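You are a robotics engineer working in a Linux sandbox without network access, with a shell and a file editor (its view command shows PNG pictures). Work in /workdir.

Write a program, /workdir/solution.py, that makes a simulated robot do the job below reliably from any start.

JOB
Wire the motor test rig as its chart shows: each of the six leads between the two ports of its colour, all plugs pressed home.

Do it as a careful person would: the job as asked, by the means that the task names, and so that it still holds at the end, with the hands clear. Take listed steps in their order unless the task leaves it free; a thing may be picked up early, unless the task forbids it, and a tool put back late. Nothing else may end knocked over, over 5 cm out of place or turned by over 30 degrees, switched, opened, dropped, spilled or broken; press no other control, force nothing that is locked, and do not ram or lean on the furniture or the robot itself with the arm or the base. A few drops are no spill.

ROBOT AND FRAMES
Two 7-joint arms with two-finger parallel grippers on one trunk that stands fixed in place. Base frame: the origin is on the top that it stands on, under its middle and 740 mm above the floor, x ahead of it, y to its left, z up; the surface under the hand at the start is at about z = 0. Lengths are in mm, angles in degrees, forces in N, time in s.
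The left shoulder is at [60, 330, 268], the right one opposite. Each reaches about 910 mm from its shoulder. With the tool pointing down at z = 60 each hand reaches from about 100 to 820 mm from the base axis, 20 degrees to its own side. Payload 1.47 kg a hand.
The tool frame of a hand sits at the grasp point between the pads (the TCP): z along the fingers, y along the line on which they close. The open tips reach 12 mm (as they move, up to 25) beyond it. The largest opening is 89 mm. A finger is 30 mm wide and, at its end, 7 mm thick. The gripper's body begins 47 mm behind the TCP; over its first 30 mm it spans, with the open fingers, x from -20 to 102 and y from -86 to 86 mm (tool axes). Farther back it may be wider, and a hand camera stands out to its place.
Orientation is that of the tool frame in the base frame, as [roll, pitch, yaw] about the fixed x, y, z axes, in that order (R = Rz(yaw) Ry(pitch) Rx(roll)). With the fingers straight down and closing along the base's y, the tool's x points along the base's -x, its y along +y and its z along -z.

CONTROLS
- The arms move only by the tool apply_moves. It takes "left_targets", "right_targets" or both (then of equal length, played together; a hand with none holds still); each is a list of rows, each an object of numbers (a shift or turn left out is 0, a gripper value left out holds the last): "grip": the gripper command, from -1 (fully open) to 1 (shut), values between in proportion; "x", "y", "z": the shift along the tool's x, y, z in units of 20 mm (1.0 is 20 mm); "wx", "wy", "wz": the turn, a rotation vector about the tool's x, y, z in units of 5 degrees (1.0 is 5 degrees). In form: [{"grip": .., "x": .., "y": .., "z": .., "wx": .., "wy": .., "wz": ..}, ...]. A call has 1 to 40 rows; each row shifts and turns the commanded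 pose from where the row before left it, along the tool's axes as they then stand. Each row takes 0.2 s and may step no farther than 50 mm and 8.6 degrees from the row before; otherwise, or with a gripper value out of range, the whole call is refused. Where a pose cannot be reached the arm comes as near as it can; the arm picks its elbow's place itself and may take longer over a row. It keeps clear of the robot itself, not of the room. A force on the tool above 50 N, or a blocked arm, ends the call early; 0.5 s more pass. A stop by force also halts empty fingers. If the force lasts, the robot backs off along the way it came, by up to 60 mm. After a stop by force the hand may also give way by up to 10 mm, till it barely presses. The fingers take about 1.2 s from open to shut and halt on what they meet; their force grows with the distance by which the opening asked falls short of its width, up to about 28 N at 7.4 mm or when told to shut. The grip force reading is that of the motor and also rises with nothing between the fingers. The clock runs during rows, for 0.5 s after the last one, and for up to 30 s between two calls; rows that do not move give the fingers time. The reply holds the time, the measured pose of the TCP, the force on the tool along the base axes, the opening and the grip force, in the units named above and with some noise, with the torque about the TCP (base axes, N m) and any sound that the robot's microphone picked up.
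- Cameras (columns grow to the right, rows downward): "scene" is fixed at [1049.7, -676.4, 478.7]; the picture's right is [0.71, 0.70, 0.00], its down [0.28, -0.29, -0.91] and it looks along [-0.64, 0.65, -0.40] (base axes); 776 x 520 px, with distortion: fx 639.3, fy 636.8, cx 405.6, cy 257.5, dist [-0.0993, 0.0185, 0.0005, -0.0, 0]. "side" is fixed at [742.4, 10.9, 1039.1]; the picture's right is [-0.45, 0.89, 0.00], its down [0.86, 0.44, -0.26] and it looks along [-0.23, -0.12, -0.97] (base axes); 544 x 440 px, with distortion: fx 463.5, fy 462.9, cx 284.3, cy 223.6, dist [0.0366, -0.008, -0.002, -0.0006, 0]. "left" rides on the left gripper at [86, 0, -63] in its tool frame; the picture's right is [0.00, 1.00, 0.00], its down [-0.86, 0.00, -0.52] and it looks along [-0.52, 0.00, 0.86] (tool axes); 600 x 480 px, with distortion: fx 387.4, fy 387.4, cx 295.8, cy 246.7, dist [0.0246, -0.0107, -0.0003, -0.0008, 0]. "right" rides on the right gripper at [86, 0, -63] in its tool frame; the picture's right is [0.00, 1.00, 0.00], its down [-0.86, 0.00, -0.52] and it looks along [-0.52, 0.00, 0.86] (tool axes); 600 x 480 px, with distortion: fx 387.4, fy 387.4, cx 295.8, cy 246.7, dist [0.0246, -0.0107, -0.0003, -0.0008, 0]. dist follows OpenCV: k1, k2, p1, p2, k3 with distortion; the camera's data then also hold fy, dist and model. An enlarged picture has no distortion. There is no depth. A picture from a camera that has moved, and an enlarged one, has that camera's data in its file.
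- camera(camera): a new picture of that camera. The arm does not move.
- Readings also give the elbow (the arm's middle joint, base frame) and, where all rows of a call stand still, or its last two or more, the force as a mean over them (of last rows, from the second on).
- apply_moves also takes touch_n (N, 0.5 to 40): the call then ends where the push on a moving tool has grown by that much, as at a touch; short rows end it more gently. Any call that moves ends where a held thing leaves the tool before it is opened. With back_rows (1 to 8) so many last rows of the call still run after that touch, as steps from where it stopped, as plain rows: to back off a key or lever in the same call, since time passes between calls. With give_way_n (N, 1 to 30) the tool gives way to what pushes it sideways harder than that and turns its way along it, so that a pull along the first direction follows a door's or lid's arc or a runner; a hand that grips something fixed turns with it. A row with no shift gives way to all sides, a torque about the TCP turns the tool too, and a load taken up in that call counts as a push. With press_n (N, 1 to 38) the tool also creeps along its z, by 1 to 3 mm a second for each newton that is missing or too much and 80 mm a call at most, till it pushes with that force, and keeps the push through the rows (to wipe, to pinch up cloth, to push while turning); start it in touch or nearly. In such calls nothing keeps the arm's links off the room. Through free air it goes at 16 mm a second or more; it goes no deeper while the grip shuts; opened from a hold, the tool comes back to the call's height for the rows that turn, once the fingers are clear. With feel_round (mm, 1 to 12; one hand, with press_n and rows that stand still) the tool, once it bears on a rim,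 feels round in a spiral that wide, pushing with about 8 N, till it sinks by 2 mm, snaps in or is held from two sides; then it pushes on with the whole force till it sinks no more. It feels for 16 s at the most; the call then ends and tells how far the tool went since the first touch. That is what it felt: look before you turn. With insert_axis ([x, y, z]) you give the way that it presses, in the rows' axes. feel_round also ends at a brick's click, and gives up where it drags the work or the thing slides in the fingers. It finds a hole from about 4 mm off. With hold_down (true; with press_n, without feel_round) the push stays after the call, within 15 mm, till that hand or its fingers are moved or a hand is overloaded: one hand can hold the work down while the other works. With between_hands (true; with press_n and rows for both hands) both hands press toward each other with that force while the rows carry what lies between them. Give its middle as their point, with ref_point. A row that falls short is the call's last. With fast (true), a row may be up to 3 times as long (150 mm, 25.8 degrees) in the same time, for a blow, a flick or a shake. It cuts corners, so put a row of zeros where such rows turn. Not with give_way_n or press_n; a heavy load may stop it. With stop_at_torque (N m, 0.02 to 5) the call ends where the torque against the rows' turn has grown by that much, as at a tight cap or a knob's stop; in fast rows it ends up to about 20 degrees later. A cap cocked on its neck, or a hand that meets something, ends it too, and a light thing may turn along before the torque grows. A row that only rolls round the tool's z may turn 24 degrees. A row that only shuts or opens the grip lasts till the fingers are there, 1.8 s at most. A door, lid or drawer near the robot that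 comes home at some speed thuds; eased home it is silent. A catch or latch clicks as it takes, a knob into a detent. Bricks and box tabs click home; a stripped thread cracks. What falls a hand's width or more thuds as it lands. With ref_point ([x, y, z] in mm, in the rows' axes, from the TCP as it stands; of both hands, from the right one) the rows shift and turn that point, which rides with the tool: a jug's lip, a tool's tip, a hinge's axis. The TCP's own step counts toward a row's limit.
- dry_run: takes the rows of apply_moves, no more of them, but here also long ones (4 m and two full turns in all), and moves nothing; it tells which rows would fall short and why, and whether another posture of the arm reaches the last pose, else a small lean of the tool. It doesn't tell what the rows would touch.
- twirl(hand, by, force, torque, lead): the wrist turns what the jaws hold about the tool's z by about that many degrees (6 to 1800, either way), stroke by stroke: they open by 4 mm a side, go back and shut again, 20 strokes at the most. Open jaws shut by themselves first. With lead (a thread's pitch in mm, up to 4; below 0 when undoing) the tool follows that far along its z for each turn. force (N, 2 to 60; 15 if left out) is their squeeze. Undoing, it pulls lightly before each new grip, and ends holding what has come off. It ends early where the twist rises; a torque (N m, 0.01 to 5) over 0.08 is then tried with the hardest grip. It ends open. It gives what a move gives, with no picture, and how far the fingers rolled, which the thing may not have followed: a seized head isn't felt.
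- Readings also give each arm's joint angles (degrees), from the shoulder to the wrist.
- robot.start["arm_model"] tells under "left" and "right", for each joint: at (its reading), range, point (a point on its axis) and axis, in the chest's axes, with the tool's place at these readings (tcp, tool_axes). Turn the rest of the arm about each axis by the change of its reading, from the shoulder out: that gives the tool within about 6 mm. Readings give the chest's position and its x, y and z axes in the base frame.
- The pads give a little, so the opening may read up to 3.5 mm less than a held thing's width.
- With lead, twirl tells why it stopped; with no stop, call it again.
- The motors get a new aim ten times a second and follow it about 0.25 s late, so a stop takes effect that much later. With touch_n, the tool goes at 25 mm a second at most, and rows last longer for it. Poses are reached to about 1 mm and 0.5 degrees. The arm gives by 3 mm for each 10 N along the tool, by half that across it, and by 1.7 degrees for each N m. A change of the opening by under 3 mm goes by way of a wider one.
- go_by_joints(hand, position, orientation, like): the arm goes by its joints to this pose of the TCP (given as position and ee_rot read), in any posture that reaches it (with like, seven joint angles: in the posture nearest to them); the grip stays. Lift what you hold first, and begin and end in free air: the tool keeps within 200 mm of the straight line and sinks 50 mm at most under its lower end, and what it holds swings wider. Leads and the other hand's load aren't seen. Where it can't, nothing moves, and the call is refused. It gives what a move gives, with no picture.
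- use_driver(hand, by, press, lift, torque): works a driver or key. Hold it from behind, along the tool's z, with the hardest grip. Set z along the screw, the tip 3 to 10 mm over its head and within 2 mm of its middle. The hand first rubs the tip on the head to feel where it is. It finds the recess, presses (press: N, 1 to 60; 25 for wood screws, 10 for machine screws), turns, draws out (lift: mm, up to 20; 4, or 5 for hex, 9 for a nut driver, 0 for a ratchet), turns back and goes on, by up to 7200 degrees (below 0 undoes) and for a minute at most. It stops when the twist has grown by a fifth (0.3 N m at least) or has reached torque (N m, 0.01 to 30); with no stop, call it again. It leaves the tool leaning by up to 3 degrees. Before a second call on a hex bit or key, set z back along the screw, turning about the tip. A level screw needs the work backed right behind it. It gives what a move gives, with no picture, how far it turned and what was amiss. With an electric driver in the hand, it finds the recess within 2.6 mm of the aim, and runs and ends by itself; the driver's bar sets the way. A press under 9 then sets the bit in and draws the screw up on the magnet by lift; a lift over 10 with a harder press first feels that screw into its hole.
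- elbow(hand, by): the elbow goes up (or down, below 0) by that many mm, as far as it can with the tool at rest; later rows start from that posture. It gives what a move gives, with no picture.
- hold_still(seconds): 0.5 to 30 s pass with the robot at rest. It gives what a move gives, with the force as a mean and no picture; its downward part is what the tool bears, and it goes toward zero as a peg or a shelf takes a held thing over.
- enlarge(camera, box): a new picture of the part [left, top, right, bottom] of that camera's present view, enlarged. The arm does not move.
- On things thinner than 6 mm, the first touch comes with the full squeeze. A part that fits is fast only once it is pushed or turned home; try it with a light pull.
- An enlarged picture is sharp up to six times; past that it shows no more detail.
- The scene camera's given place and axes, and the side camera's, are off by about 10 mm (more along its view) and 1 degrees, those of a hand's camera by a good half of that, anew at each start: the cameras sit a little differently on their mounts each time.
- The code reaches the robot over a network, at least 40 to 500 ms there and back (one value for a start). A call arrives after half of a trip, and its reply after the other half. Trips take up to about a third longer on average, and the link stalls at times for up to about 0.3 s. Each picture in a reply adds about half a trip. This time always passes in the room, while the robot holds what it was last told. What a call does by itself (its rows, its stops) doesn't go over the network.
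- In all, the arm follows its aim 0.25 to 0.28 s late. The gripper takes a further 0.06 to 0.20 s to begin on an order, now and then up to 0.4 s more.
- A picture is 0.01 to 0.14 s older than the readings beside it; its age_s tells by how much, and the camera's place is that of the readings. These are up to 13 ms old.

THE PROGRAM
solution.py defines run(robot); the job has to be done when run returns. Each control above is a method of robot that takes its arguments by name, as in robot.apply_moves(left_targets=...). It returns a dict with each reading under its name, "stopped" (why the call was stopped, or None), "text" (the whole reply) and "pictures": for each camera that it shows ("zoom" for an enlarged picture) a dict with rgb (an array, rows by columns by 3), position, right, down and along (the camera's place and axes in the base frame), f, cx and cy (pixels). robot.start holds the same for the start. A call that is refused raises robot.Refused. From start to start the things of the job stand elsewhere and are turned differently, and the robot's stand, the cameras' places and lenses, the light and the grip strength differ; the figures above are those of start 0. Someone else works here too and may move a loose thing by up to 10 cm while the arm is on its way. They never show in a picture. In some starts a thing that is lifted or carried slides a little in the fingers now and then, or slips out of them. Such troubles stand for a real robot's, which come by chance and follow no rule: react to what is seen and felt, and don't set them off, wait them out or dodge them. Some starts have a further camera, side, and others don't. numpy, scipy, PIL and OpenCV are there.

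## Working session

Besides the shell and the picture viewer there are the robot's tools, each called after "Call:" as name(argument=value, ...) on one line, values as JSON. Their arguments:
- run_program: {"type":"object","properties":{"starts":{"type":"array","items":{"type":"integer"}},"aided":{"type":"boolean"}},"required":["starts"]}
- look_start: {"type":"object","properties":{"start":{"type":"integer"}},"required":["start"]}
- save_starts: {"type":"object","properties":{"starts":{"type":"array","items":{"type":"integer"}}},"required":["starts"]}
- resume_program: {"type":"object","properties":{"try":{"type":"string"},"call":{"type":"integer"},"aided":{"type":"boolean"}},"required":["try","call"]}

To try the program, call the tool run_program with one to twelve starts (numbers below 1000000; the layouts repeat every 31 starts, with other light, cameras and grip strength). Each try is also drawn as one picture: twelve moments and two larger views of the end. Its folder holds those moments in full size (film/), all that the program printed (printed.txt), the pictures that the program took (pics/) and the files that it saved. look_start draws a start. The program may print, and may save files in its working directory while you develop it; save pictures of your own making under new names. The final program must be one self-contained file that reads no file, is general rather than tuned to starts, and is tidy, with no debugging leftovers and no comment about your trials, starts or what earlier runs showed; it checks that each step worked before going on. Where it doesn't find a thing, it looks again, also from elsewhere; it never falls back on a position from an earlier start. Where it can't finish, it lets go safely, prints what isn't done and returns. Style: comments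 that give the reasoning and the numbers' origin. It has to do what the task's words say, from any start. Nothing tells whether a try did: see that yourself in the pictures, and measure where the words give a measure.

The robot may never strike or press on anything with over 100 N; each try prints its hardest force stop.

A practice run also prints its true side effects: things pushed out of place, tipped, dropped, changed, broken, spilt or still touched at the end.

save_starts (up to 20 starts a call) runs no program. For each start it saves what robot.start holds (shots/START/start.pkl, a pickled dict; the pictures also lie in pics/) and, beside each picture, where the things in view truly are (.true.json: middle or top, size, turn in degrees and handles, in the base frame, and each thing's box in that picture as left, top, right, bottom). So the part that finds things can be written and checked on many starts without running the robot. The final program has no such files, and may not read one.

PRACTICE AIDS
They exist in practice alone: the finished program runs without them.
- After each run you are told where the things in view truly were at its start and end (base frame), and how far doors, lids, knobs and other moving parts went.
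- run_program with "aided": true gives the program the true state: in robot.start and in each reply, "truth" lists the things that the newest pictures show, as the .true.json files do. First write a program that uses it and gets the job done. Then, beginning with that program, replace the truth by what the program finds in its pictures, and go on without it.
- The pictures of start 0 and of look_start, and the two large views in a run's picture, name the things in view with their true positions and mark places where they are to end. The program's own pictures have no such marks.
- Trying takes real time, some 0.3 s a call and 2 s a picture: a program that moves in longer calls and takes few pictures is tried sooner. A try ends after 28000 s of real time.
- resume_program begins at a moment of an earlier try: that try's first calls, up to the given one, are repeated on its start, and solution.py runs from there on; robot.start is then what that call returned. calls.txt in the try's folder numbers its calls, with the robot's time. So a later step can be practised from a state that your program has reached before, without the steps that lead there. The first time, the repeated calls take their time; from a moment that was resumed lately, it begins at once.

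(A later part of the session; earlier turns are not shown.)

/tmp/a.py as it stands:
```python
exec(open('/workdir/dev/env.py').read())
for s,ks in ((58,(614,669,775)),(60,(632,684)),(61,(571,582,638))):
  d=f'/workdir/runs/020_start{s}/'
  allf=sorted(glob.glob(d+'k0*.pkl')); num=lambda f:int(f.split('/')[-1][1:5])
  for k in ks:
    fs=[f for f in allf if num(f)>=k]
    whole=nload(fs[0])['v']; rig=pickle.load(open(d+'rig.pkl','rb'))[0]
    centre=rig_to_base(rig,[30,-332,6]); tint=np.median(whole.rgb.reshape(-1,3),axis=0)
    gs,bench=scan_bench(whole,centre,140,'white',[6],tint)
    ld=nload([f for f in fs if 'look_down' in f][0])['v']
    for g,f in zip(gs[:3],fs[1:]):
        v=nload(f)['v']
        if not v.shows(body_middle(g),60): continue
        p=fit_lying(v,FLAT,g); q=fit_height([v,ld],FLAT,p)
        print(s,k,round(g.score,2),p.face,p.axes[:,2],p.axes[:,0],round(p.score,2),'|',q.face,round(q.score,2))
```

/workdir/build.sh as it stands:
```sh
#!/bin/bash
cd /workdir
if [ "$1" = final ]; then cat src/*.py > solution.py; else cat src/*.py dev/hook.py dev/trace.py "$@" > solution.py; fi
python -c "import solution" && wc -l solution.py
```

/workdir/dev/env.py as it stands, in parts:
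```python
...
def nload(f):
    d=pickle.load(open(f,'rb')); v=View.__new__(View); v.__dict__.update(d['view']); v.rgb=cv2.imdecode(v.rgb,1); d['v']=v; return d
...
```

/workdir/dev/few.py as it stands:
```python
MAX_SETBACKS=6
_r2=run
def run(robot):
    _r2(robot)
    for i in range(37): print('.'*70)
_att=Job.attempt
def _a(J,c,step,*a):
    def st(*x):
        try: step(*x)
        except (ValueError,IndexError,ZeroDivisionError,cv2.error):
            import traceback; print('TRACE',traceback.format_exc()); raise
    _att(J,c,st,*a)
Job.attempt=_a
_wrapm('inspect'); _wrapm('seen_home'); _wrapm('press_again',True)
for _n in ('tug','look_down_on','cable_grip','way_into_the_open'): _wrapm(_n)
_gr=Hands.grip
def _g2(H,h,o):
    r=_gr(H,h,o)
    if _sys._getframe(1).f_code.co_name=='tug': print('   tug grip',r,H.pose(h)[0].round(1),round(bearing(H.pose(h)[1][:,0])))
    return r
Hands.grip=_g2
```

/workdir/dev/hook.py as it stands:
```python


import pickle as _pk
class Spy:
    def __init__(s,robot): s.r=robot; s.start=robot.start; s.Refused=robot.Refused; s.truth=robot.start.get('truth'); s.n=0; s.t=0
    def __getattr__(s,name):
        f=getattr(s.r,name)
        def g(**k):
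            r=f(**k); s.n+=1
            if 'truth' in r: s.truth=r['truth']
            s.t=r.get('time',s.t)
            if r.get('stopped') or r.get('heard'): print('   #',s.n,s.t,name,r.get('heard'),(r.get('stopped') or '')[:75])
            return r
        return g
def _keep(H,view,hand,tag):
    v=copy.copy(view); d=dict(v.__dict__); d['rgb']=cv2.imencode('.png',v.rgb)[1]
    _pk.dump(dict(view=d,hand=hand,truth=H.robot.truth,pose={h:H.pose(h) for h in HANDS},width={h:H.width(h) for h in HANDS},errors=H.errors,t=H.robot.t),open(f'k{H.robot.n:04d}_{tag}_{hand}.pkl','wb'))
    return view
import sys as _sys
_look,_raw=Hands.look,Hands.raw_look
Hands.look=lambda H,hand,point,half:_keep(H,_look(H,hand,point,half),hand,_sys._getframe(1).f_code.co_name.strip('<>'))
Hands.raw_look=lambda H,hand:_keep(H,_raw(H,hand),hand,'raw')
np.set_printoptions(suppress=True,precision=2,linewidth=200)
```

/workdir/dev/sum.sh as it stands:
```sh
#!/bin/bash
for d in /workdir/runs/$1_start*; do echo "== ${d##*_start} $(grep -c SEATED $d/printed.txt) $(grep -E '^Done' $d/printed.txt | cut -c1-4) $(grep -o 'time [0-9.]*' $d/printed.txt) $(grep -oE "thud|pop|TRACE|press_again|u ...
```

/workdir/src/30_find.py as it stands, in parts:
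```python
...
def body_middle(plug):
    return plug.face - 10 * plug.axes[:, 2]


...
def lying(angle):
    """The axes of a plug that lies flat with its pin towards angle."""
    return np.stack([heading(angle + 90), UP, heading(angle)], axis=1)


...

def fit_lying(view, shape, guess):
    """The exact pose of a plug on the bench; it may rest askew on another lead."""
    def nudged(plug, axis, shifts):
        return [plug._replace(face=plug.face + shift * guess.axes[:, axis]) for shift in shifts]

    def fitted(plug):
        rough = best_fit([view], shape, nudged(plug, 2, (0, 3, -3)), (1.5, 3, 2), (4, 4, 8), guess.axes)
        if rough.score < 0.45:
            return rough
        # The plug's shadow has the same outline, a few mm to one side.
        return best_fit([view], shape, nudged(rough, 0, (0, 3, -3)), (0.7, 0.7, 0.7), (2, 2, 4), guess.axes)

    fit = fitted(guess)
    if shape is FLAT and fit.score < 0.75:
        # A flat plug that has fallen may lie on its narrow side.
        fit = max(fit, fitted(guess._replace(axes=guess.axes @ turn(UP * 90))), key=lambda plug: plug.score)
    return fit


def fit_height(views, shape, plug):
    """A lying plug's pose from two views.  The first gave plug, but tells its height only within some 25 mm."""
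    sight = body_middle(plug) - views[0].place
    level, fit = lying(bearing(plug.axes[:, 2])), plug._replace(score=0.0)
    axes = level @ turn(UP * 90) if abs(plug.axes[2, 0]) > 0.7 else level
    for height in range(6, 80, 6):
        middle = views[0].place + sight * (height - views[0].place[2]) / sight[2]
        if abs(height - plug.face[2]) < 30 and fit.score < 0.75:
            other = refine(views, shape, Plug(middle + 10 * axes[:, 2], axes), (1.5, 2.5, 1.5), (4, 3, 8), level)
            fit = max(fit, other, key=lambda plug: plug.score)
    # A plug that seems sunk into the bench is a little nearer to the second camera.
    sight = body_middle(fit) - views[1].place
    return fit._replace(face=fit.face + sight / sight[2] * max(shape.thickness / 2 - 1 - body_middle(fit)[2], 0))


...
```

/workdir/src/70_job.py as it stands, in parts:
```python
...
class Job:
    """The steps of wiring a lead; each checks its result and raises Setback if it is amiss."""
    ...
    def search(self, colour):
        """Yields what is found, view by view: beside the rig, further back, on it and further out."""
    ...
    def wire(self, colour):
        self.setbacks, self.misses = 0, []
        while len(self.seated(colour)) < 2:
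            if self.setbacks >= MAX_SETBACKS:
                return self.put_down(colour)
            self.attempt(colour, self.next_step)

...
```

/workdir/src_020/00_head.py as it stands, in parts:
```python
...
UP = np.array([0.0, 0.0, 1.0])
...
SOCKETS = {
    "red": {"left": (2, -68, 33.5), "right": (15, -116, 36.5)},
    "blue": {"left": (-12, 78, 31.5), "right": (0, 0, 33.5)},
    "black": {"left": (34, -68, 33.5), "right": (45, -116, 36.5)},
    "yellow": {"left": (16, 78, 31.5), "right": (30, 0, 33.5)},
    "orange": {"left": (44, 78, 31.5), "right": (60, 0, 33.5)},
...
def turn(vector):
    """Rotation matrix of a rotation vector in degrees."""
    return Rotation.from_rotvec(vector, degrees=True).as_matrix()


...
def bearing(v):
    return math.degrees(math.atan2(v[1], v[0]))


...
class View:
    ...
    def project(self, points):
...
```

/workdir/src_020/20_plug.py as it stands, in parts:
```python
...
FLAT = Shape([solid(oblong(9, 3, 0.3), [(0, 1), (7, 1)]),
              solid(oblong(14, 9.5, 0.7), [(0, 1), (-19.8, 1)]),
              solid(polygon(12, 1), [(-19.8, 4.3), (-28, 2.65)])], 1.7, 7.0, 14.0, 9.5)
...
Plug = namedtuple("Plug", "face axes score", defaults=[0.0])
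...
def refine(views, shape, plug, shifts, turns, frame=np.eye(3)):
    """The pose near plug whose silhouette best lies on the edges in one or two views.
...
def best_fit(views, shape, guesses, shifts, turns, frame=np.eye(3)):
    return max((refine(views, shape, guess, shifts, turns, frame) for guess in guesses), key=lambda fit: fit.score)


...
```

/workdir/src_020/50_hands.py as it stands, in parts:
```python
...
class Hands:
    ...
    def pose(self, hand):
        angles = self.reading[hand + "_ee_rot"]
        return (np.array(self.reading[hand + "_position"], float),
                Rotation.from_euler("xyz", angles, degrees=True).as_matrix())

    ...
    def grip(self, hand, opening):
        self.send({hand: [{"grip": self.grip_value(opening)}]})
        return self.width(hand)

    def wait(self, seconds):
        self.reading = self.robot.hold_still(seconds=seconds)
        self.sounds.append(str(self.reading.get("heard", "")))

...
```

```bash
cd /workdir && python3 - <<'E'
p='src/30_find.py'; s=open(p).read()
a=s.index('def fit_lying('); b=s.index('    # A plug that seems sunk into the bench')
s=s[:a]+'''def ways_to_lie(shape, axes):
    """A flat plug that has fallen may also lie on its narrow side."""
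    return [axes, axes @ turn(UP * 90)] if shape is FLAT else [axes]


def fit_lying(view, shape, guess):
    """The exact pose of a plug on the bench; it may rest askew on another lead."""
    def nudged(plug, axis):
        return [plug._replace(face=plug.face + shift * guess.axes[:, axis]) for shift in (0, 3, -3)]

    fits = []
    for axes in ways_to_lie(shape, guess.axes):
        fit = best_fit([view], shape, nudged(Plug(guess.face, axes), 2), (1.5, 3, 2), (4, 4, 8), guess.axes)
        if fit.score > 0.45:
            # The plug's shadow has the same outline, a few mm to one side.
            fit = best_fit([view], shape, nudged(fit, 0), (0.7, 0.7, 0.7), (2, 2, 4), guess.axes)
        fits.append(fit)
    return max(fits, key=lambda plug: plug.score)


def fit_height(views, shape, plug):
    """A lying plug's pose from two views.  The first gave plug, but tells its height only within some 25 mm."""
    sight = body_middle(plug) - views[0].place
    level, fit = lying(bearing(plug.axes[:, 2])), plug._replace(score=0.0)
    for height, axes in product(range(6, 80, 6), ways_to_lie(shape, level)):
        middle = views[0].place + sight * (height - views[0].place[2]) / sight[2]
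        if abs(height - plug.face[2]) < 30 and fit.score < 0.75:
            other = refine(views, shape, Plug(middle + 10 * axes[:, 2], axes), (1.5, 2.5, 1.5), (4, 3, 8), level)
            fit = max(fit, other, key=lambda plug: plug.score)
'''+s[b:]
open(p,'w').write(s)
E
python3 /tmp/a.py | awk '{print}' | cut -c1-130 | head -22
cat > /tmp/c.py <<'E'
exec(open('/workdir/dev/env.py').read())
import re
# regression: flat-lying white plugs of the ordinary runs
for d in sorted(glob.glob('/workdir/runs/01[57]_start*')):
    L=open(d+'/printed.txt').read()
    m=re.search(r'(\d+) spot (\w+) white .*?-> \[\w+P\(\[(.*?)\] pin\[(.*?)\] w\S+ s([\d.]+)',L)
    m2=re.search(r'(\d+) look_down_on white .*?-> P\(\[(.*?)\] pin\[(.*?)\] w\S+ s([\d.]+)',L)
    if not m: continue
    face=np.array(m[3].split(),float); pin=np.array(m[4].split(),float)
    allf=sorted(glob.glob(d+'/k0*.pkl')); num=lambda f:int(f.split('/')[-1][1:5])
    c=[nload(f)['v'] for f in allf if int(m[1])-3<=num(f)<=int(m[1]) and 'spot' in f]
    v=max(c,key=lambda v:v.focal[0]*(np.linalg.norm(v.project(face-10*pin)-np.array(v.rgb.shape[1::-1])/2)<60))
    ld=nload([f for f in allf if num(f)>int(m[1]) and 'look_down' in f][0])['v']
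    p=fit_lying(v,FLAT,Plug(face+[1,1,0],lying(bearing(pin)))); q=fit_height([v,ld],FLAT,p)
    print(d[-8:],m[5],round(p.score,2),round(p.axes[2,0],1),'|',m2 and m2[4],round(q.score,2),round(q.axes[2,0],1),m2 and (q.face-np.array(m2[2].split(),float)))
E
python3 /tmp/c.py
```

```text
58 614 0.31 [ 459.05 -275.9     3.3 ] [-0.24 -0.97  0.  ] [-0.    0.01  1.  ] 0.88 | [ 459.87 -275.98    4.47] 0.86
58 614 0.3 [ 465.37 -257.18    7.36] [0.25 0.97 0.03] [-0.06 -0.01  1.  ] 0.62 | [ 465.48 -256.97    5.02] 0.57
58 614 0.26 [ 482.8  -246.18   13.29] [-0.96  0.24 -0.17] [-0.23 -0.97 -0.08] 0.35 | [ 480.69 -240.52    7.78] 0.29
58 669 0.36 [ 459.27 -275.99    3.69] [-0.24 -0.97  0.01] [0.   0.01 1.  ] 0.88 | [ 459.63 -275.45    4.97] 0.65
58 669 0.29 [ 466.25 -256.51   13.45] [ 0.18  0.98 -0.09] [0.06 0.08 0.99] 0.61 | [ 465.03 -256.3     6.83] 0.55
58 775 0.33 [ 465.05 -257.      8.31] [0.28 0.96 0.05] [ 0.01 -0.05  1.  ] 0.62 | [ 465.34 -256.79    5.59] 0.55
58 775 0.32 [ 458.69 -275.76    3.83] [-0.24 -0.97  0.  ] [0. 0. 1.] 0.87 | [ 459.68 -275.83    5.03] 0.85
58 775 0.28 [ 481.92 -245.38   10.86] [-0.97  0.24 -0.06] [-0.23 -0.96 -0.15] 0.33 | [ 477.61 -241.48    5.6 ] 0.28
60 632 0.32 [ 460.97 -322.09    2.06] [-0.33 -0.95  0.01] [0.   0.01 1.  ] 0.9 | [ 462.15 -322.3     4.73] 0.85
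60 632 0.31 [ 527.69 -364.06    6.07] [-0.38 -0.92  0.1 ] [-0.04  0.12  0.99] 0.44 | [ 527.69 -364.06    6.07] 0.0
60 632 0.29 [ 461.2  -322.21    2.76] [-0.32 -0.95  0.01] [0.01 0.01 1.  ] 0.89 | [ 462.18 -322.37    4.63] 0.84
60 684 0.4 [ 461.23 -322.6     2.26] [-0.33 -0.95  0.  ] [-0.    0.01  1.  ] 0.9 | [ 461.91 -322.54    4.95] 0.85
60 684 0.33 [ 527.24 -364.09   -5.59] [-0.41 -0.89 -0.19] [ 0.08 -0.25  0.96] 0.55 | [ 523.55 -366.35    1.81] 0.0
61 571 0.32 [ 524.41 -342.75    8.47] [-0.31 -0.95  0.03] [ 0.25 -0.05  0.97] 0.84 | [ 524.41 -342.75    8.47] 0.0
61 571 0.32 [ 405.28 -362.75    2.7 ] [ 0.38 -0.92  0.01] [-0.12 -0.04  0.99] 0.84 | [ 406.55 -362.47    5.17] 0.83
61 571 0.29 [ 531.   -323.58   15.49] [ 0.32  0.95 -0.07] [-0.16  0.12  0.98] 0.56 | [ 531.   -323.58   15.49] 0.0
61 582 0.32 [ 528.68 -231.36    7.4 ] [0.02 0.99 0.14] [-1.    0.02 -0.01] 0.52 | [ 528.68 -231.36    7.4 ] 0.0
61 582 0.31 [ 405.69 -361.8     3.36] [ 0.38 -0.93 -0.  ] [-0.1  -0.05  0.99] 0.84 | [ 406.71 -362.23    5.17] 0.84
61 582 0.3 [ 524.45 -341.33   -2.3 ] [-0.31 -0.9  -0.29] [-0.2  -0.24  0.95] 0.8 | [ 522.54 -343.34    0.8 ] 0.0
61 638 0.33 [ 406.77 -362.28    6.8 ] [ 0.38 -0.92 -0.01] [-0.09 -0.04  1.  ] 0.88 | [ 406.65 -362.57    5.75] 0.81
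61 638 0.29 [ 524.06 -342.55    1.86] [-0.3  -0.95 -0.05] [-0.14 -0.    0.99] 0.83 | [ 523.12 -343.49    3.28] 0.0
61 638 0.26 [ 398.91 -343.88    5.93] [-0.38  0.93  0.01] [-0.07 -0.03  1.  ] 0.69 | [ 399.43 -344.1     6.1 ] 0.65
_start67 0.86 0.86 -0.4 | 0.85 0.85 0.0 [ 0.01  0.02 -0.07]
_start70 0.68 0.84 0.1 | 0.83 0.82 -0.0 [-0.05  0.02  0.1 ]
_start71 0.73 0.77 -0.6 | 0.81 0.79 0.0 [ 0.3  -0.06 -0.49]
_start85 0.75 0.76 -0.3 | 0.62 0.8 0.0 [ 0.94 -0.56 -1.11]
_start86 0.80 0.79 -0.3 | 0.68 0.67 -0.1 [-0.1  -0.13  1.82]
_start87 0.75 0.76 0.8 | 0.80 0.8 0.0 [-0.03  0.05 -0.05]
_start41 0.89 0.89 0.0 | 0.86 0.86 0.0 [ 0.1   0.06 -0.04]
_start42 0.71 0.72 -0.3 | 0.66 0.66 -0.2 [-0.04 -0.03 -0.01]
_start43 0.73 0.72 0.3 | 0.79 0.58 0.3 [-0.26  0.71 -0.94]
_start44 0.74 0.75 0.5 | 0.81 0.82 -0.0 [-0.03 -0.01 -0.02]
_start45 0.76 0.72 0.9 | 0.71 0.72 -0.2 [ 0.07 -0.01  0.06]
_start47 0.91 0.91 -0.0 | 0.81 0.81 -0.0 [ 0.06  0.01 -0.03]
_start48 0.77 0.78 -0.2 | 0.57 0.61 -0.3 [ 0.02 -0.02  1.62]
_start49 0.88 0.88 -0.0 | 0.80 0.85 0.0 [-0.26  0.1   1.07]
_start50 0.88 0.88 -0.0 | 0.78 0.77 -0.0 [-0.1  -0.05 -0.2 ]
_start52 0.76 0.75 -0.3 | 0.63 0.62 -0.3 [ 0.08 -0.02  0.07]
_start53 0.77 0.77 -0.3 | 0.81 0.81 0.0 [-0.02 -0.04  0.03]
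_start57 0.86 0.86 -0.0 | 0.72 0.73 0.0 [0.14 0.04 0.48]
```

```bash
cd /workdir && cat > dev/dropw.py <<'E'
# practice only: wires a few leads and opens the fingers once on each, to exercise the recovery from a lost lead
_sh=Job.still_holding; _st={'c':None,'n':0,'at':{}}
_w=Job.wire
def _w2(J,c):
    if c not in ('black','orange','white'): return
    _st['c'],_st['n']=c,0
    if c not in _st['at']:
        r=np.random.default_rng(int(abs(J.rig[0]*1000+J.rig[1]*777))%10007+len(c)+ord(c[0]))
        _st['at'][c]=int(r.integers(1,3))
    _w(J,c)
Job.wire=_w2
def _sh2(J,*hs):
    _st['n']+=1
    if _st['n']==_st['at'].get(_st['c']):
        _st['at'][_st['c']]=-1
        print('   FORCED LOSS',_st['c'],hs,J.hands.pose(hs[0])[0].round())
        J.hands.grip(hs[0],20); J.hands.wait(0.5); J.hands.grip(hs[0],0)
    _sh(J,*hs)
Job.still_holding=_sh2
def _wa(J):
    for c in SOCKETS: J.wire(c)
    for c in SOCKETS: J.wire(c)
Job.wire_all=_wa
E
sed -i 's/^MAX_SETBACKS=6/MAX_SETBACKS=7/' dev/few.py; ./build.sh dev/few.py dev/dropw.py && python3 -c "import solution"
```

```text
1697 solution.py
```

Call:
run_program(starts=[62,63,64,65,66,68])

```text
start 62: the program ran to its end; ended at 2033 s after 967 calls; force stops 0; side effects: none; picture: runs/021_start62/film.png
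truly, at the start (base frame, mm): red lead middle [353.0, -346.0, 4.0]; red plug middle [457.0, -305.0, 6.0], turned -70.0 degrees; red plug middle [250.0, -385.0, 6.0], turned 110.0 degrees; black lead middle [418.0, -403.0, 3.0]; black plug middle [528.0, -403.0, 6.0], turned -90.0 degrees; black plug middle [307.0, -403.0, 6.0], turned 90.0 degrees; blue lead middle [329.0, 216.0, 8.0]; blue plug middle [440.0, 203.0, 6.0], turned -96.0 degrees; blue plug middle [220.0, 227.0, 6.0], turned 84.0 degrees; yellow lead middle [456.0, 290.0, 3.0]; yellow plug middle [566.0, 283.0, 6.0], turned -94.0 degrees; yellow plug middle [346.0, 297.0, 6.0], turned 86.0 degrees; orange lead middle [420.0, 230.0, 3.0]; orange plug middle [531.0, 229.0, 6.0], turned -90.0 degrees; orange plug middle [310.0, 230.0, 6.0], turned 90.0 degrees; sensor lead middle [366.0, -350.0, 3.0]
truly, at the end (base frame, mm): red lead middle [379.0, -350.0, 3.0]; red plug middle [471.0, -289.0, 6.0], turned -61.0 degrees; red plug middle [297.0, -422.0, 6.0], turned 133.0 degrees; black lead middle [492.0, -116.0, 103.0]; black plug middle [482.0, -89.0, 42.0], turned 176.0 degrees; black plug middle [493.0, -137.0, 45.0], turned -18.0 degrees; blue lead middle [-69.0, 192.0, 5.0]; blue plug middle [42.0, 202.0, 7.0], turned -85.0 degrees; blue plug middle [-179.0, 182.0, 7.0], turned 94.0 degrees; yellow lead middle [456.0, 290.0, 3.0]; yellow plug middle [566.0, 283.0, 6.0], turned -94.0 degrees; yellow plug middle [346.0, 297.0, 6.0], turned 86.0 degrees; orange lead middle [517.0, 33.0, 82.0]; orange plug middle [492.0, 57.0, 40.0], turned 63.0 degrees; orange plug middle [508.0, -21.0, 42.0], turned 144.0 degrees; sensor lead middle [436.0, -358.0, 14.0]
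..............
......................................................................
......................................................................
......................................................................
......................................................................
......................................................................
......................................................................
......................................................................
......................................................................
......................................................................
......................................................................
......................................................................
......................................................................
......................................................................
......................................................................
......................................................................
......................................................................
......................................................................
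......................................................................
......................................................................
......................................................................
......................................................................
......................................................................
......................................................................
......................................................................
......................................................................
......................................................................
......................................................................
......................................................................
......................................................................
......................................................................
......................................................................
......................................................................
......................................................................
......................................................................
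......................................................................

start 63: the program ran to its end; ended at 656 s after 350 calls; force stops 0; side effects: none; picture: runs/021_start63/film.png
truly, at the start (base frame, mm): red lead middle [405.0, -271.0, 3.0]; red plug middle [516.0, -278.0, 6.0], turned -94.0 degrees; red plug middle [295.0, -263.0, 6.0], turned 86.0 degrees; black lead middle [354.0, -343.0, 3.0]; black plug middle [465.0, -346.0, 6.0], turned -92.0 degrees; black plug middle [244.0, -340.0, 6.0], turned 88.0 degrees; blue lead middle [294.0, 271.0, 3.0]; blue plug middle [405.0, 272.0, 6.0], turned -89.0 degrees; yellow lead middle [282.0, 327.0, 3.0]; yellow plug middle [392.0, 320.0, 6.0], turned -92.0 degrees; yellow plug middle [171.0, 335.0, 6.0], turned 86.0 degrees; orange lead middle [369.0, 313.0, 3.0]; orange plug middle [479.0, 303.0, 6.0], turned -95.0 degrees; orange plug middle [258.0, 322.0, 6.0], turned 86.0 degrees; sensor lead middle [342.0, -304.0, 3.0]; white plug middle [450.0, -308.0, 5.0], turned -92.0 degrees
truly, at the end (base frame, mm): red lead middle [411.0, -260.0, 3.0]; red plug middle [520.0, -280.0, 6.0], turned -99.0 degrees; red plug middle [304.0, -233.0, 6.0], turned 75.0 degrees; black lead middle [438.0, -77.0, 101.0]; black plug middle [432.0, -39.0, 42.0], turned -29.0 degrees; black plug middle [443.0, -87.0, 45.0], turned -125.0 degrees; blue lead middle [294.0, 271.0, 3.0]; blue plug middle [405.0, 272.0, 6.0], turned -90.0 degrees; blue plug middle [184.0, 270.0, 6.0], turned 91.0 degrees; yellow lead middle [322.0, 325.0, 11.0]; yellow plug middle [432.0, 341.0, 6.0], turned 49.0 degrees; yellow plug middle [211.0, 327.0, 7.0], turned -11.0 degrees; orange lead middle [457.0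, 83.0, 64.0]; orange plug middle [458.0, 29.0, 42.0], turned 160.0 degrees; orange plug middle [442.0, 107.0, 40.0], turned 63.0 degrees; sensor lead middle [447.0, 45.0, 84.0]
..............
......................................................................
......................................................................
......................................................................
......................................................................
......................................................................
......................................................................
......................................................................
......................................................................
......................................................................
......................................................................
......................................................................
......................................................................
......................................................................
......................................................................
......................................................................
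......................................................................
......................................................................
......................................................................
......................................................................
......................................................................
......................................................................
......................................................................
......................................................................
......................................................................
......................................................................
......................................................................
......................................................................
......................................................................
......................................................................
......................................................................
......................................................................
......................................................................
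......................................................................
......................................................................
......................................................................

start 64: the program ran to its end; ended at 1783 s after 706 calls; force stops 0; side effects: none; picture: runs/021_start64/film.png
truly, at the start (base frame, mm): red lead middle [402.0, -259.0, 3.0]; red plug middle [512.0, -276.0, 6.0], turned -99.0 degrees; red plug middle [293.0, -242.0, 6.0], turned 81.0 degrees; black lead middle [277.0, -334.0, 3.0]; black plug middle [386.0, -353.0, 6.0], turned -100.0 degrees; black plug middle [168.0, -315.0, 6.0], turned 80.0 degrees; blue lead middle [335.0, 266.0, 3.0]; blue plug middle [445.0, 270.0, 6.0], turned -88.0 degrees; blue plug middle [224.0, 263.0, 6.0], turned 92.0 degrees; yellow lead middle [388.0, 348.0, 3.0]; yellow plug middle [498.0, 349.0, 6.0], turned -90.0 degrees; yellow plug middle [277.0, 347.0, 6.0], turned 90.0 degrees; orange lead middle [335.0, 306.0, 3.0]; orange plug middle [446.0, 308.0, 6.0], turned -89.0 degrees; orange plug middle [225.0, 303.0, 6.0], turned 91.0 degrees; sensor lead middle [296.0, -286.0, 3.0]
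truly, at the end (base frame, mm): red lead middle [402.0, -260.0, 3.0]; red plug middle [511.0, -278.0, 6.0], turned -99.0 degrees; red plug middle [292.0, -242.0, 6.0], turned 80.0 degrees; black lead middle [455.0, -53.0, 94.0]; black plug middle [443.0, -87.0, 45.0], turned -157.0 degrees; black plug middle [432.0, -39.0, 42.0], turned 59.0 degrees; blue lead middle [334.0, 268.0, 3.0]; blue plug middle [445.0, 270.0, 6.0], turned -89.0 degrees; blue plug middle [224.0, 264.0, 6.0], turned 93.0 degrees; yellow lead middle [387.0, 350.0, 3.0]; yellow plug middle [497.0, 349.0, 6.0], turned -92.0 degrees; yellow plug middle [276.0, 347.0, 6.0], turned 91.0 degrees; orange lead middle [456.0, 71.0, 99.0]; orange plug middle [442.0, 107.0, 40.0], turned -24.0 degrees; orange plug middle [458.0, 29.0, 42.0], turned 118.0 degrees; sensor lead middle [433.0, 357.0, 11.0]
..............
......................................................................
......................................................................
......................................................................
......................................................................
......................................................................
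......................................................................
......................................................................
......................................................................
......................................................................
......................................................................
......................................................................
......................................................................
......................................................................
......................................................................
......................................................................
......................................................................
......................................................................
......................................................................
......................................................................
......................................................................
......................................................................
......................................................................
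......................................................................
......................................................................
......................................................................
......................................................................
......................................................................
......................................................................
......................................................................
......................................................................
......................................................................
......................................................................
......................................................................
......................................................................
......................................................................

start 65: the program ran to its end; ended at 1662 s after 704 calls; force stops 0; side effects: none; picture: runs/021_start65/film.png
truly, at the start (base frame, mm): red lead middle [297.0, -330.0, 3.0]; red plug middle [408.0, -330.0, 6.0], turned -90.0 degrees; red plug middle [187.0, -330.0, 6.0], turned 90.0 degrees; black lead middle [388.0, -402.0, 3.0]; black plug middle [498.0, -402.0, 6.0], turned -90.0 degrees; black plug middle [277.0, -402.0, 6.0], turned 90.0 degrees; blue lead middle [303.0, 193.0, 3.0]; blue plug middle [413.0, 185.0, 6.0], turned -94.0 degrees; blue plug middle [193.0, 202.0, 6.0], turned 86.0 degrees; yellow lead middle [386.0, 297.0, 3.0]; yellow plug middle [496.0, 297.0, 6.0], turned -90.0 degrees; yellow plug middle [275.0, 297.0, 6.0], turned 90.0 degrees; orange lead middle [287.0, 260.0, 3.0]; orange plug middle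 [397.0, 267.0, 6.0], turned -86.0 degrees; orange plug middle [176.0, 253.0, 6.0], turned 94.0 degrees; sensor lead middle [395.0, -363.0, 3.0]
truly, at the end (base frame, mm): red lead middle [299.0, -330.0, 3.0]; red plug middle [410.0, -331.0, 6.0], turned -91.0 degrees; red plug middle [189.0, -330.0, 6.0], turned 89.0 degrees; black lead middle [443.0, -119.0, 103.0]; black plug middle [443.0, -137.0, 45.0], turned 176.0 degrees; black plug middle [432.0, -89.0, 42.0], turned -3.0 degrees; blue lead middle [303.0, 196.0, 3.0]; blue plug middle [413.0, 187.0, 6.0], turned -97.0 degrees; blue plug middle [192.0, 202.0, 6.0], turned 87.0 degrees; yellow lead middle [384.0, 300.0, 3.0]; yellow plug middle [495.0, 299.0, 6.0], turned -92.0 degrees; yellow plug middle [274.0, 297.0, 6.0], turned 91.0 degrees; orange lead middle [457.0, 21.0, 99.0]; orange plug middle [442.0, 57.0, 40.0], turned -12.0 degrees; orange plug middle [458.0, -21.0, 42.0], turned 119.0 degrees; sensor lead middle [440.0, 278.0, 36.0]
..............
......................................................................
......................................................................
......................................................................
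......................................................................
......................................................................
......................................................................
......................................................................
......................................................................
......................................................................
......................................................................
......................................................................
......................................................................
......................................................................
......................................................................
......................................................................
......................................................................
......................................................................
......................................................................
......................................................................
......................................................................
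......................................................................
......................................................................
......................................................................
......................................................................
......................................................................
......................................................................
......................................................................
......................................................................
......................................................................
......................................................................
......................................................................
......................................................................
......................................................................
......................................................................
......................................................................

start 66: the program ran to its end; ended at 941 s after 512 calls; force stops 0; side effects: none; picture: runs/021_start66/film.png
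truly, at the start (base frame, mm): red lead middle [288.0, -286.0, 3.0]; red plug middle [394.0, -254.0, 6.0], turned -74.0 degrees; red plug middle [182.0, -317.0, 6.0], turned 106.0 degrees; black lead middle [401.0, -348.0, 3.0]; black plug middle [511.0, -346.0, 6.0], turned -88.0 degrees; black plug middle [290.0, -352.0, 6.0], turned 92.0 degrees; blue lead middle [339.0, 259.0, 4.0]; blue plug middle [449.0, 255.0, 6.0], turned -91.0 degrees; blue plug middle [229.0, 264.0, 6.0], turned 88.0 degrees; yellow lead middle [369.0, 346.0, 3.0]; yellow plug middle [480.0, 347.0, 6.0], turned -90.0 degrees; yellow plug middle [259.0, 345.0, 6.0], turned 90.0 degrees; orange lead middle [403.0, 257.0, 3.0]; orange plug middle [510.0, 229.0, 6.0], turned -104.0 degrees; orange plug middle [296.0, 285.0, 6.0], turned 76.0 degrees; sensor lead middle [408.0, -285.0, 3.0]
truly, at the end (base frame, mm): red lead middle [285.0, -288.0, 3.0]; red plug middle [395.0, -269.0, 6.0], turned -82.0 degrees; red plug middle [179.0, -317.0, 6.0], turned 108.0 degrees; black lead middle [449.0, -48.0, 81.0]; black plug middle [432.0, -39.0, 42.0], turned 61.0 degrees; black plug middle [443.0, -88.0, 45.0], turned 120.0 degrees; blue lead middle [335.0, 283.0, 3.0]; blue plug middle [446.0, 293.0, 6.0], turned -87.0 degrees; blue plug middle [227.0, 265.0, 6.0], turned 103.0 degrees; yellow lead middle [369.0, 346.0, 3.0]; yellow plug middle [480.0, 347.0, 6.0], turned -90.0 degrees; yellow plug middle [259.0, 345.0, 6.0], turned 90.0 degrees; orange lead middle [454.0, 84.0, 74.0]; orange plug middle [458.0, 29.0, 42.0], turned 160.0 degrees; orange plug middle [442.0, 107.0, 40.0], turned -26.0 degrees; sensor lead middle [452.0, 49.0, 82.0]
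..............
......................................................................
......................................................................
......................................................................
......................................................................
......................................................................
......................................................................
......................................................................
......................................................................
......................................................................
......................................................................
......................................................................
......................................................................
......................................................................
......................................................................
......................................................................
......................................................................
......................................................................
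......................................................................
......................................................................
......................................................................
......................................................................
......................................................................
......................................................................
......................................................................
......................................................................
......................................................................
......................................................................
......................................................................
......................................................................
......................................................................
......................................................................
......................................................................
......................................................................
......................................................................
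......................................................................

start 68: the program ran to its end; ended at 1522 s after 664 calls; force stops 0; side effects: none; picture: runs/021_start68/film.png
truly, at the start (base frame, mm): red lead middle [304.0, -266.0, 3.0]; red plug middle [413.0, -247.0, 6.0], turned -80.0 degrees; red plug middle [195.0, -284.0, 6.0], turned 100.0 degrees; black lead middle [448.0, -354.0, 3.0]; black plug middle [558.0, -355.0, 6.0], turned -90.0 degrees; black plug middle [337.0, -354.0, 6.0], turned 90.0 degrees; blue lead middle [388.0, 252.0, 3.0]; blue plug middle [499.0, 258.0, 6.0], turned -87.0 degrees; blue plug middle [278.0, 247.0, 6.0], turned 93.0 degrees; yellow lead middle [355.0, 341.0, 3.0]; yellow plug middle [465.0, 340.0, 6.0], turned -90.0 degrees; yellow plug middle [244.0, 341.0, 6.0], turned 90.0 degrees; orange lead middle [406.0, 303.0, 3.0]; orange plug middle [516.0, 308.0, 6.0], turned -87.0 degrees; orange plug middle [296.0, 298.0, 6.0], turned 93.0 degrees; sensor lead middle [343.0, -322.0, 3.0]
truly, at the end (base frame, mm): red lead middle [301.0, -267.0, 3.0]; red plug middle [412.0, -260.0, 6.0], turned -90.0 degrees; red plug middle [193.0, -285.0, 6.0], turned 101.0 degrees; black lead middle [498.0, -53.0, 95.0]; black plug middle [493.0, -87.0, 45.0], turned -148.0 degrees; black plug middle [482.0, -39.0, 42.0], turned 63.0 degrees; blue lead middle [389.0, 253.0, 3.0]; blue plug middle [500.0, 259.0, 6.0], turned -87.0 degrees; blue plug middle [279.0, 247.0, 6.0], turned 93.0 degrees; yellow lead middle [355.0, 341.0, 3.0]; yellow plug middle [465.0, 341.0, 6.0], turned -90.0 degrees; yellow plug middle [244.0, 341.0, 6.0], turned 90.0 degrees; orange lead middle [508.0, 72.0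, 99.0]; orange plug middle [492.0, 107.0, 40.0], turned 13.0 degrees; orange plug middle [508.0, 29.0, 42.0], turned 120.0 degrees; sensor lead middle [449.0, 276.0, 13.0]
..............
......................................................................
......................................................................
......................................................................
......................................................................
......................................................................
......................................................................
......................................................................
......................................................................
......................................................................
......................................................................
......................................................................
......................................................................
......................................................................
......................................................................
......................................................................
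......................................................................
......................................................................
......................................................................
......................................................................
......................................................................
......................................................................
......................................................................
......................................................................
......................................................................
......................................................................
......................................................................
......................................................................
......................................................................
......................................................................
......................................................................
......................................................................
......................................................................
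......................................................................
......................................................................
......................................................................
```

```bash
cd /workdir && bash dev/sum.sh 021; grep -H FORCED runs/021_start*/printed.txt | cut -c9-
```

```text
== 62 5  time 2032.7  1 grip_standing 1 pop 5 thud 1 unplug 
      1 black lead: a plug slipped out of the fingers
      2 black lead: the fingers did not close on the plug
      1 black lead: the plug is not where it seemed to be
      1 orange lead: a plug slipped out of the fingers
      1 white lead: a plug slipped out of the fingers
      1 white lead: the fingers did not close on the plug
      1 white lead: the plug does not sit right in the fingers
      3 white lead: the hanging plug was not seen
      1 black lead: the fingers did not close on the plug
      1 white lead: the fingers did not close on the plug
      6 white lead: the hanging plug was not seen
== 63 6  time 655.9  3 thud 
      1 black lead: a plug slipped out of the fingers
      1 black lead: stopped in row 2 (right hand): the held thing left the tool; the commanded pos
      1 orange lead: a plug slipped out of the fingers
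      1 white lead: a plug slipped out of the fingers
== 64 5  time 1782.7  1 grip_standing 1 pop 3 thud 1 unplug 
      1 black lead: a plug slipped out of the fingers
      1 black lead: the plug does not sit right in the fingers
      1 orange lead: a plug slipped out of the fingers
      1 white lead: a plug slipped out of the fingers
      1 white lead: a pose was out of reach
      1 white lead: stopped in row 7 (left hand): the arm was blocked (upper arm on something outs
      1 white lead: the hanging plug was not seen
      1 white lead: a pose was out of reach
      1 white lead: the hanging plug was not seen
      1 white lead: the plug is not where it seemed to be
      6 white lead: the hanging plug was not seen
== 65 4  time 1661.7  4 thud 
      1 black lead: a plug slipped out of the fingers
      1 orange lead: a plug slipped out of the fingers
      1 orange lead: the fingers did not close on the plug
      1 white lead: a plug slipped out of the fingers
      2 white lead: a pose was out of reach
      1 white lead: the hanging plug was not seen
      2 white lead: a pose was out of reach
      7 white lead: the hanging plug was not seen
== 66 6  time 940.6  4 thud 
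      1 black lead: a plug slipped out of the fingers
      1 black lead: the plug is not where it seemed to be
      1 black lead: the way down to the lead is barred
      1 black lead: the plug is not where it seemed to be
      1 orange lead: a plug slipped out of the fingers
      1 white lead: a plug slipped out of the fingers
== 68 4  time 1521.3  5 thud 
      1 black lead: a plug slipped out of the fingers
      1 orange lead: a plug slipped out of the fingers
      1 orange lead: stopped in row 1 (left hand): the held thing left the tool; the commanded pos
      1 white lead: a plug slipped out of the fingers
      1 white lead: the fingers did not close on the plug
      2 white lead: the plug is not where it seemed to be
      1 white lead: stopped in row 7 (left hand): the arm was blocked (upper arm on something outs
      1 white lead: the fingers did not close on the plug
      6 white lead: the hanging plug was not seen
_start62/printed.txt:   FORCED LOSS black ('right',) [ 469. -386.  364.]
_start62/printed.txt:   FORCED LOSS orange ('right',) [472. 116. 262.]
_start62/printed.txt:   FORCED LOSS white ('right',) [ 409. -386.  365.]
_start63/printed.txt:   FORCED LOSS black ('right',) [ 419. -336.  364.]
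_start63/printed.txt:   FORCED LOSS orange ('left',) [420. 331. 364.]
_start63/printed.txt:   FORCED LOSS white ('right',) [ 359. -334.  363.]
_start64/printed.txt:   FORCED LOSS black ('left',) [ 423. -172.  260.]
_start64/printed.txt:   FORCED LOSS orange ('right',) [420. 166. 261.]
_start64/printed.txt:   FORCED LOSS white ('left',) [ 420. -172.  258.]
_start65/printed.txt:   FORCED LOSS black ('right',) [ 418. -385.  364.]
_start65/printed.txt:   FORCED LOSS orange ('right',) [418. 114. 259.]
_start65/printed.txt:   FORCED LOSS white ('left',) [ 416. -222.  258.]
_start66/printed.txt:   FORCED LOSS black ('right',) [ 420. -336.  364.]
_start66/printed.txt:   FORCED LOSS orange ('left',) [399. 332. 365.]
_start66/printed.txt:   FORCED LOSS white ('right',) [ 359. -337.  364.]
_start68/printed.txt:   FORCED LOSS black ('left',) [ 472. -173.  257.]
_start68/printed.txt:   FORCED LOSS orange ('right',) [467. 165. 262.]
_start68/printed.txt:   FORCED LOSS white ('left',) [ 467. -172.  260.]
```

```bash
cd /workdir && for s in 62 64 65; do echo "=========== $s"; awk '/FORCED LOSS white/{f=1} f' runs/021_start$s/printed.txt | grep -v '^\.\.\.' | grep -vE "seen_home|black|-> \[\] $|straddle|spot" | cut -c1-170 | head -42; done
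```

```text
=========== 62
   FORCED LOSS white ('right',) [ 409. -386.  365.]
   # 463 653.5 apply_moves thud, thud 
white lead: a plug slipped out of the fingers
>> 468 659.6 pick white elb 521 539
   474 look_down_on white rightP([ 460.8 -294.9    1. ] pin[ 0.33  0.92 -0.2 ] w160 s0.88) -> P([ 461.1 -294.9    2.5] pin[ 0.34  0.93 -0.17] w160 s0.87) 
   # 477 680.7 apply_moves None stopped in row 7 (right hand): the force on the tool changed by as much as 
   # 482 686.5 apply_moves None stopped in row 4 (right hand): the force on the tool changed by as much as 
   # 487 692.0 apply_moves None stopped in row 3 (right hand): the force on the tool changed by as much as 
   489 close_on right  -> False 0.1
white lead: the fingers did not close on the plug
>> 492 699.9 pick white elb 563 562
   498 look_down_on white rightP([ 456.  -289.1   -0.9] pin[ 0.3   0.95 -0.1 ] w162 s0.86) -> P([ 457.  -290.4    3.4] pin[ 0.29  0.95 -0.14] w163 s0.85) 
   499 cable_grip white right P([ 457.  -290.4    3.4] pin[ 0.29  0.95 -0.14] w163 s0.85) -> (array([ 437.47, -363.27,    2.72]), -87.21932142820242) 
   500 way_into_the_open right P([ 457.  -290.4    3.4] pin[ 0.29  0.95 -0.14] w163 s0.85) -> [-35.   0.   0.] 
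   # 504 729.7 apply_moves None stopped in row 10 (right hand): the force on the tool changed by as much as
   tug grip 2.5 [ 437.2 -360.6   31.7] -87
   tug grip 13.4 [ 402.5 -360.2   34.6] -87
   511 tug white right P([ 457.  -290.4    3.4] pin[ 0.29  0.95 -0.14] w163 s0.85) -> True 
>> 511 740.5 pick white elb 559 561
   517 look_down_on white rightP([ 415.9 -290.5   -1. ] pin[ 0.27  0.96 -0.08] w164 s0.89) -> P([ 417.5 -291.3    3.5] pin[ 0.27  0.96 -0.1 ] w164 s0.86) 
   # 520 762.0 apply_moves None stopped in row 10 (right hand): the force on the tool changed by as much as
   522 close_on right  -> True 13.9
>> 524 768.6 hand_over white right elb 559 556
   532 present white right  [ 439.8 -302.5  160. ] (array([ 409.75, -385.18,  365.  ]), array([[-0.34, -0.94,  0.  ],
       [-0.94,  0.34,  0.  ],
       [ 0.  ,  0.  , -1.  ]])) -> P([ 427.4 -328.7  156.5] pin[-0.09 -0.27 -0.96] w160 s0.70) 
   536 close_on left  -> True 13.9
>> 536 800.9 drop_end right elb 435 553
>> 539 804.1 hand_over white left elb 443 555
   549 present white left  [ 472.9 -287.6  104. ] (array([ 467.12, -221.67,  260.  ]), array([[ 0.33,  0.94, -0.09],
       [ 0.91, -0.34, -0.24],
       [-0.26,  0.  , -0.97]])) -> P([ 459.5 -255.8   84.2] pin[ 0.03  0.3  -0.95] w-6 s0.62) 
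   553 close_on right  -> True 13.9
>> 553 852.8 plug_in white right elb 458 555
   557 measure white right -> P([513.3 -61.6  65.9] pin[ 0.01  0.01 -1.  ] w-90 s0.73) inhand [ 1.5 -0.8 -1.3] [ 0.01 -0.01 -0.  ]
   # 562 866.8 apply_moves snap stopped in row 8 (right hand): it sank and bears again, or is held from two
   562 enter white right -> None (np.float64(0.5), array([ 0.3, -0.3,  0.7]))
   565 press_home white right 316 -> True 
   SEATED white right [0.7 0.7 0.4] [-7.9 -4.2 19.8] 870.3
>> 569 875.6 plug_in white left elb 497 460
   572 measure white left -> P([524.7  59.1  68.2] pin[-0.56  0.06 -0.82] w-87 s0.58) inhand [-1.7 -1.9 -4.7] [-0.58 -0.06  0.11]
>> 572 878.1 drop_end left elb 436 485
=========== 64
   FORCED LOSS white ('left',) [ 420. -172.  258.]
white lead: a plug slipped out of the fingers
>> 345 598.5 pick white elb 513 561
   351 look_down_on white rightP([ 386.  -235.1    7.6] pin[-0.6   0.8  -0.01] w-143 s0.89) -> P([ 386.6 -235.2    8.9] pin[-0.61  0.79  0.02] w-140 s0.86) 
   352 cable_grip white right P([ 386.6 -235.2    8.9] pin[-0.61  0.79  0.02] w-140 s0.86) -> (array([ 411.68, -266.25,    6.11]), -36.647728404215314) 
   353 way_into_the_open right P([ 386.6 -235.2    8.9] pin[-0.61  0.79  0.02] w-140 s0.86) -> [-15. -40.   0.] 
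   # 357 626.3 apply_moves None stopped in row 10 (right hand): the force on the tool changed by as much as
   tug grip 2.7 [ 411.1 -265.1   32.5] -36
   tug grip 14.1 [ 396.  -305.    35.2] -36
   364 tug white right P([ 386.6 -235.2    8.9] pin[-0.61  0.79  0.02] w-140 s0.86) -> True 
>> 364 638.8 pick white elb 544 561
   371 look_down_on white rightP([ 500.6 -232.1    2.5] pin[-0.7   0.7  -0.15] w122 s0.85) -> P([ 500.5 -232.3    3.8] pin[-0.71  0.69 -0.14] w115 s0.85) 
   # 374 658.8 apply_moves None stopped in row 10 (right hand): the force on the tool changed by as much as
   376 close_on right  -> True 10.1
>> 378 666.0 hand_over white right elb 546 559
   386 present white right  [ 390.8 -252.7  160. ] (array([ 340.3 , -324.82,  365.  ]), array([[ 0.57,  0.82, -0.  ],
       [ 0.82, -0.57, -0.  ],
       [ 0.  ,  0.  , -1.  ]])) -> P([ 384.8 -324.   160.8] pin[-0.15 -0.24 -0.96] w-33 s0.84) 
   394 present white right  [ 390.8 -252.7  160. ] (array([ 348.71, -271.7 ,  354.59]), array([[ 0.25,  0.97,  0.  ],
       [ 0.97, -0.25,  0.  ],
       [ 0.  ,  0.  , -1.  ]])) -> P([ 390.  -256.8  150.3] pin[-0.06 -0.26 -0.96] w167 s0.77) 
   398 close_on left  -> True 13.9
>> 398 718.4 drop_end right elb 479 535
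>> 401 722.0 hand_over white left elb 495 526
   409 present white left  [ 423.7 -237.6  104. ] (array([ 435.21, -172.43,  260.  ]), array([[ 0.55,  0.82, -0.15],
       [ 0.79, -0.57, -0.21],
       [-0.26,  0.  , -0.97]])) -> P([ 412.6 -189.4   99.8] pin[ 0.7   0.21 -0.68] w99 s0.66) 
   GO FAIL left [ 516. -200.  202.] off [-25.4   8.8  20.2] [ 4.9 -6.6 -1.1] [29.6, 65.0, 41.5, 28.2, -5.4, 96.7, 107.3]
   GO FAIL right [ 412. -372.  197.] off [ 5.5 13.2 -8.2] [2.1 0.1 4.2] [-49.1, -13.5, 27.5, 137.5, 34.3, 70.1, 50.9]
white lead: a pose was out of reach
>> 414 757.3 hand_over white left elb 350 564
   422 present white left  [ 423.7 -237.6  104. ] (array([ 417.94, -171.68,  260.  ]), array([[ 0.33,  0.94, -0.09],
       [ 0.91, -0.34, -0.24],
       [-0.26,  0.  , -0.97]])) -> P([ 403.4 -190.8   96.3] pin[ 0.63  0.37 -0.68] w112 s0.75) 
   432 present white left  [ 423.7 -237.6  104. ] (array([ 503.22, -180.09,  230.26]), array([[ 0.16,  0.88, -0.45],
       [ 0.81, -0.38, -0.46],
       [-0.57, -0.29, -0.77]])) -> P([ 482.4 -201.7   74.3] pin[ 0.6   0.39 -0.69] w113 s0.72) 
   # 433 818.1 apply_moves None stopped in row 7 (left hand): the arm was blocked (upper arm on something o
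   GO FAIL left [ 503. -178.  198.] off [-5.1  2.2 28.1] [ 6.1 -8.9 -1.2] [13.6, 60.4, 43.5, 51.1, 17.5, 84.9, 112.2]
   GO FAIL right [ 549. -288.  197.] off [-26.9  19.8 -47.7] [ -6.7   0.1 -12.4] [-32.8, 26.3, 38.0, 102.0, 2.5, 78.4, 40.4]
white lead: stopped in row 7 (left hand): the arm was blocked (upper arm on something outside); the commanded pose is now the measured one
>> 436 822.6 hand_over white left elb 382 527
=========== 65
   FORCED LOSS white ('left',) [ 416. -222.  258.]
   # 339 535.0 apply_moves thud 
white lead: a plug slipped out of the fingers
>> 344 542.4 pick white elb 483 563
   353 look_down_on white rightP([ 480.  -262.8   14.5] pin[-0.91  0.41 -0.  ] w69 s0.85) -> P([ 480.  -262.5   16.6] pin[-0.91  0.42  0.05] w-64 s0.80) 
   354 cable_grip white right P([ 480.  -262.5   16.6] pin[-0.91  0.42  0.05] w-64 s0.80) -> (array([ 516.27, -287.52,    8.83]), -82.97145693630819) 
   355 way_into_the_open right P([ 480.  -262.5   16.6] pin[-0.91  0.42  0.05] w-64 s0.80) -> [ 25. -60.   0.] 
   # 359 572.3 apply_moves None stopped in row 7 (right hand): the force on the tool changed by as much as 
   tug grip 1.4 [ 515.4 -286.5   45.5] -83
   tug grip 13.5 [ 540.6 -346.3   46.5] -83
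   366 tug white right P([ 480.  -262.5   16.6] pin[-0.91  0.42  0.05] w-64 s0.80) -> True 
>> 366 585.4 pick white elb 546 550
   374 look_down_on white rightP([ 524.5 -322.2    4.6] pin[-0.74  0.68  0.01] w41 s0.85) -> P([ 524.7 -321.9    4.5] pin[-0.74  0.68 -0.  ] w48 s0.84) 
   # 376 606.1 apply_moves None stopped in row 10 (right hand): the force on the tool changed by as much as
   378 close_on right  -> True 9.5
>> 380 612.9 hand_over white right elb 545 552
   390 present white right  [ 389.2 -303.5  160. ] (array([ 338.73, -375.56,  365.  ]), array([[ 0.57,  0.82, -0.  ],
       [ 0.82, -0.57, -0.  ],
       [ 0.  ,  0.  , -1.  ]])) -> P([ 379.7 -381.3  159.2] pin[-0.22 -0.24 -0.94] w138 s0.75) 
   398 present white right  [ 389.2 -303.5  160. ] (array([ 349.77, -321.47,  356.34]), array([[ 0.1 ,  0.99,  0.  ],
       [ 0.99, -0.1 ,  0.  ],
       [ 0.  ,  0.  , -1.  ]])) -> P([ 387.5 -306.5  151. ] pin[-0.08 -0.32 -0.95] w167 s0.76) 
   402 close_on left  -> True 14.1
>> 402 675.2 drop_end right elb 447 537
>> 405 678.8 hand_over white left elb 464 526
   413 present white left  [ 422.3 -288.6  104. ] (array([ 433.76, -223.42,  260.  ]), array([[ 0.55,  0.82, -0.15],
       [ 0.79, -0.57, -0.21],
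       [-0.26,  0.  , -0.97]])) -> P([ 410.2 -241.1  100.1] pin[ 0.75  0.15 -0.65] w95 s0.69) 
   GO FAIL left [ 524. -256.  196.] off [-64.2  23.7  43.3] [ 13.1 -14.8  -3.2] [39.1, 64.4, 38.6, 22.5, -11.7, 96.8, 112.1]
   GO FAIL right [ 411. -423.  197.] off [ 16.   46.8 -29.2] [ 7.1 -0.1 13.7] [-31.5, -4.1, 10.5, 132.6, 26.2, 69.0, 45.0]
white lead: a pose was out of reach
>> 418 715.6 hand_over white left elb 357 566
   426 present white left  [ 422.3 -288.6  104. ] (array([ 416.49, -222.67,  260.  ]), array([[ 0.33,  0.94, -0.09],
       [ 0.91, -0.34, -0.24],
       [-0.26,  0.  , -0.97]])) -> P([ 401.  -243.3   98. ] pin[ 0.67  0.37 -0.65] w111 s0.76) 
   GO FAIL left [ 508. -229.  200.] off [-7.7  0.6  2.6] [ 1.3 -1.7 -0.5] [31.2, 68.9, 34.5, 26.5, 8.1, 89.0, 117.4]
   GO FAIL right [ 547. -339.  197.] off [-3.9 -0.3 -3.6] [-0.6  0.  -1.6] [-18.5, 27.6, 16.8, 86.1, 2.3, 93.5, 21.7]
white lead: a pose was out of reach
>> 431 743.7 hand_over white left elb 337 506
   449 present white left  [ 422.3 -288.6  104. ] (array([ 399.62, -226.42,  260.  ]), array([[ 0.08,  1.  , -0.02],
       [ 0.96, -0.09, -0.26],
       [-0.26,  0.  , -0.97]])) -> P([ 390.9 -246.8   96.3] pin[ 0.58  0.49 -0.65] w127 s0.62) 
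```

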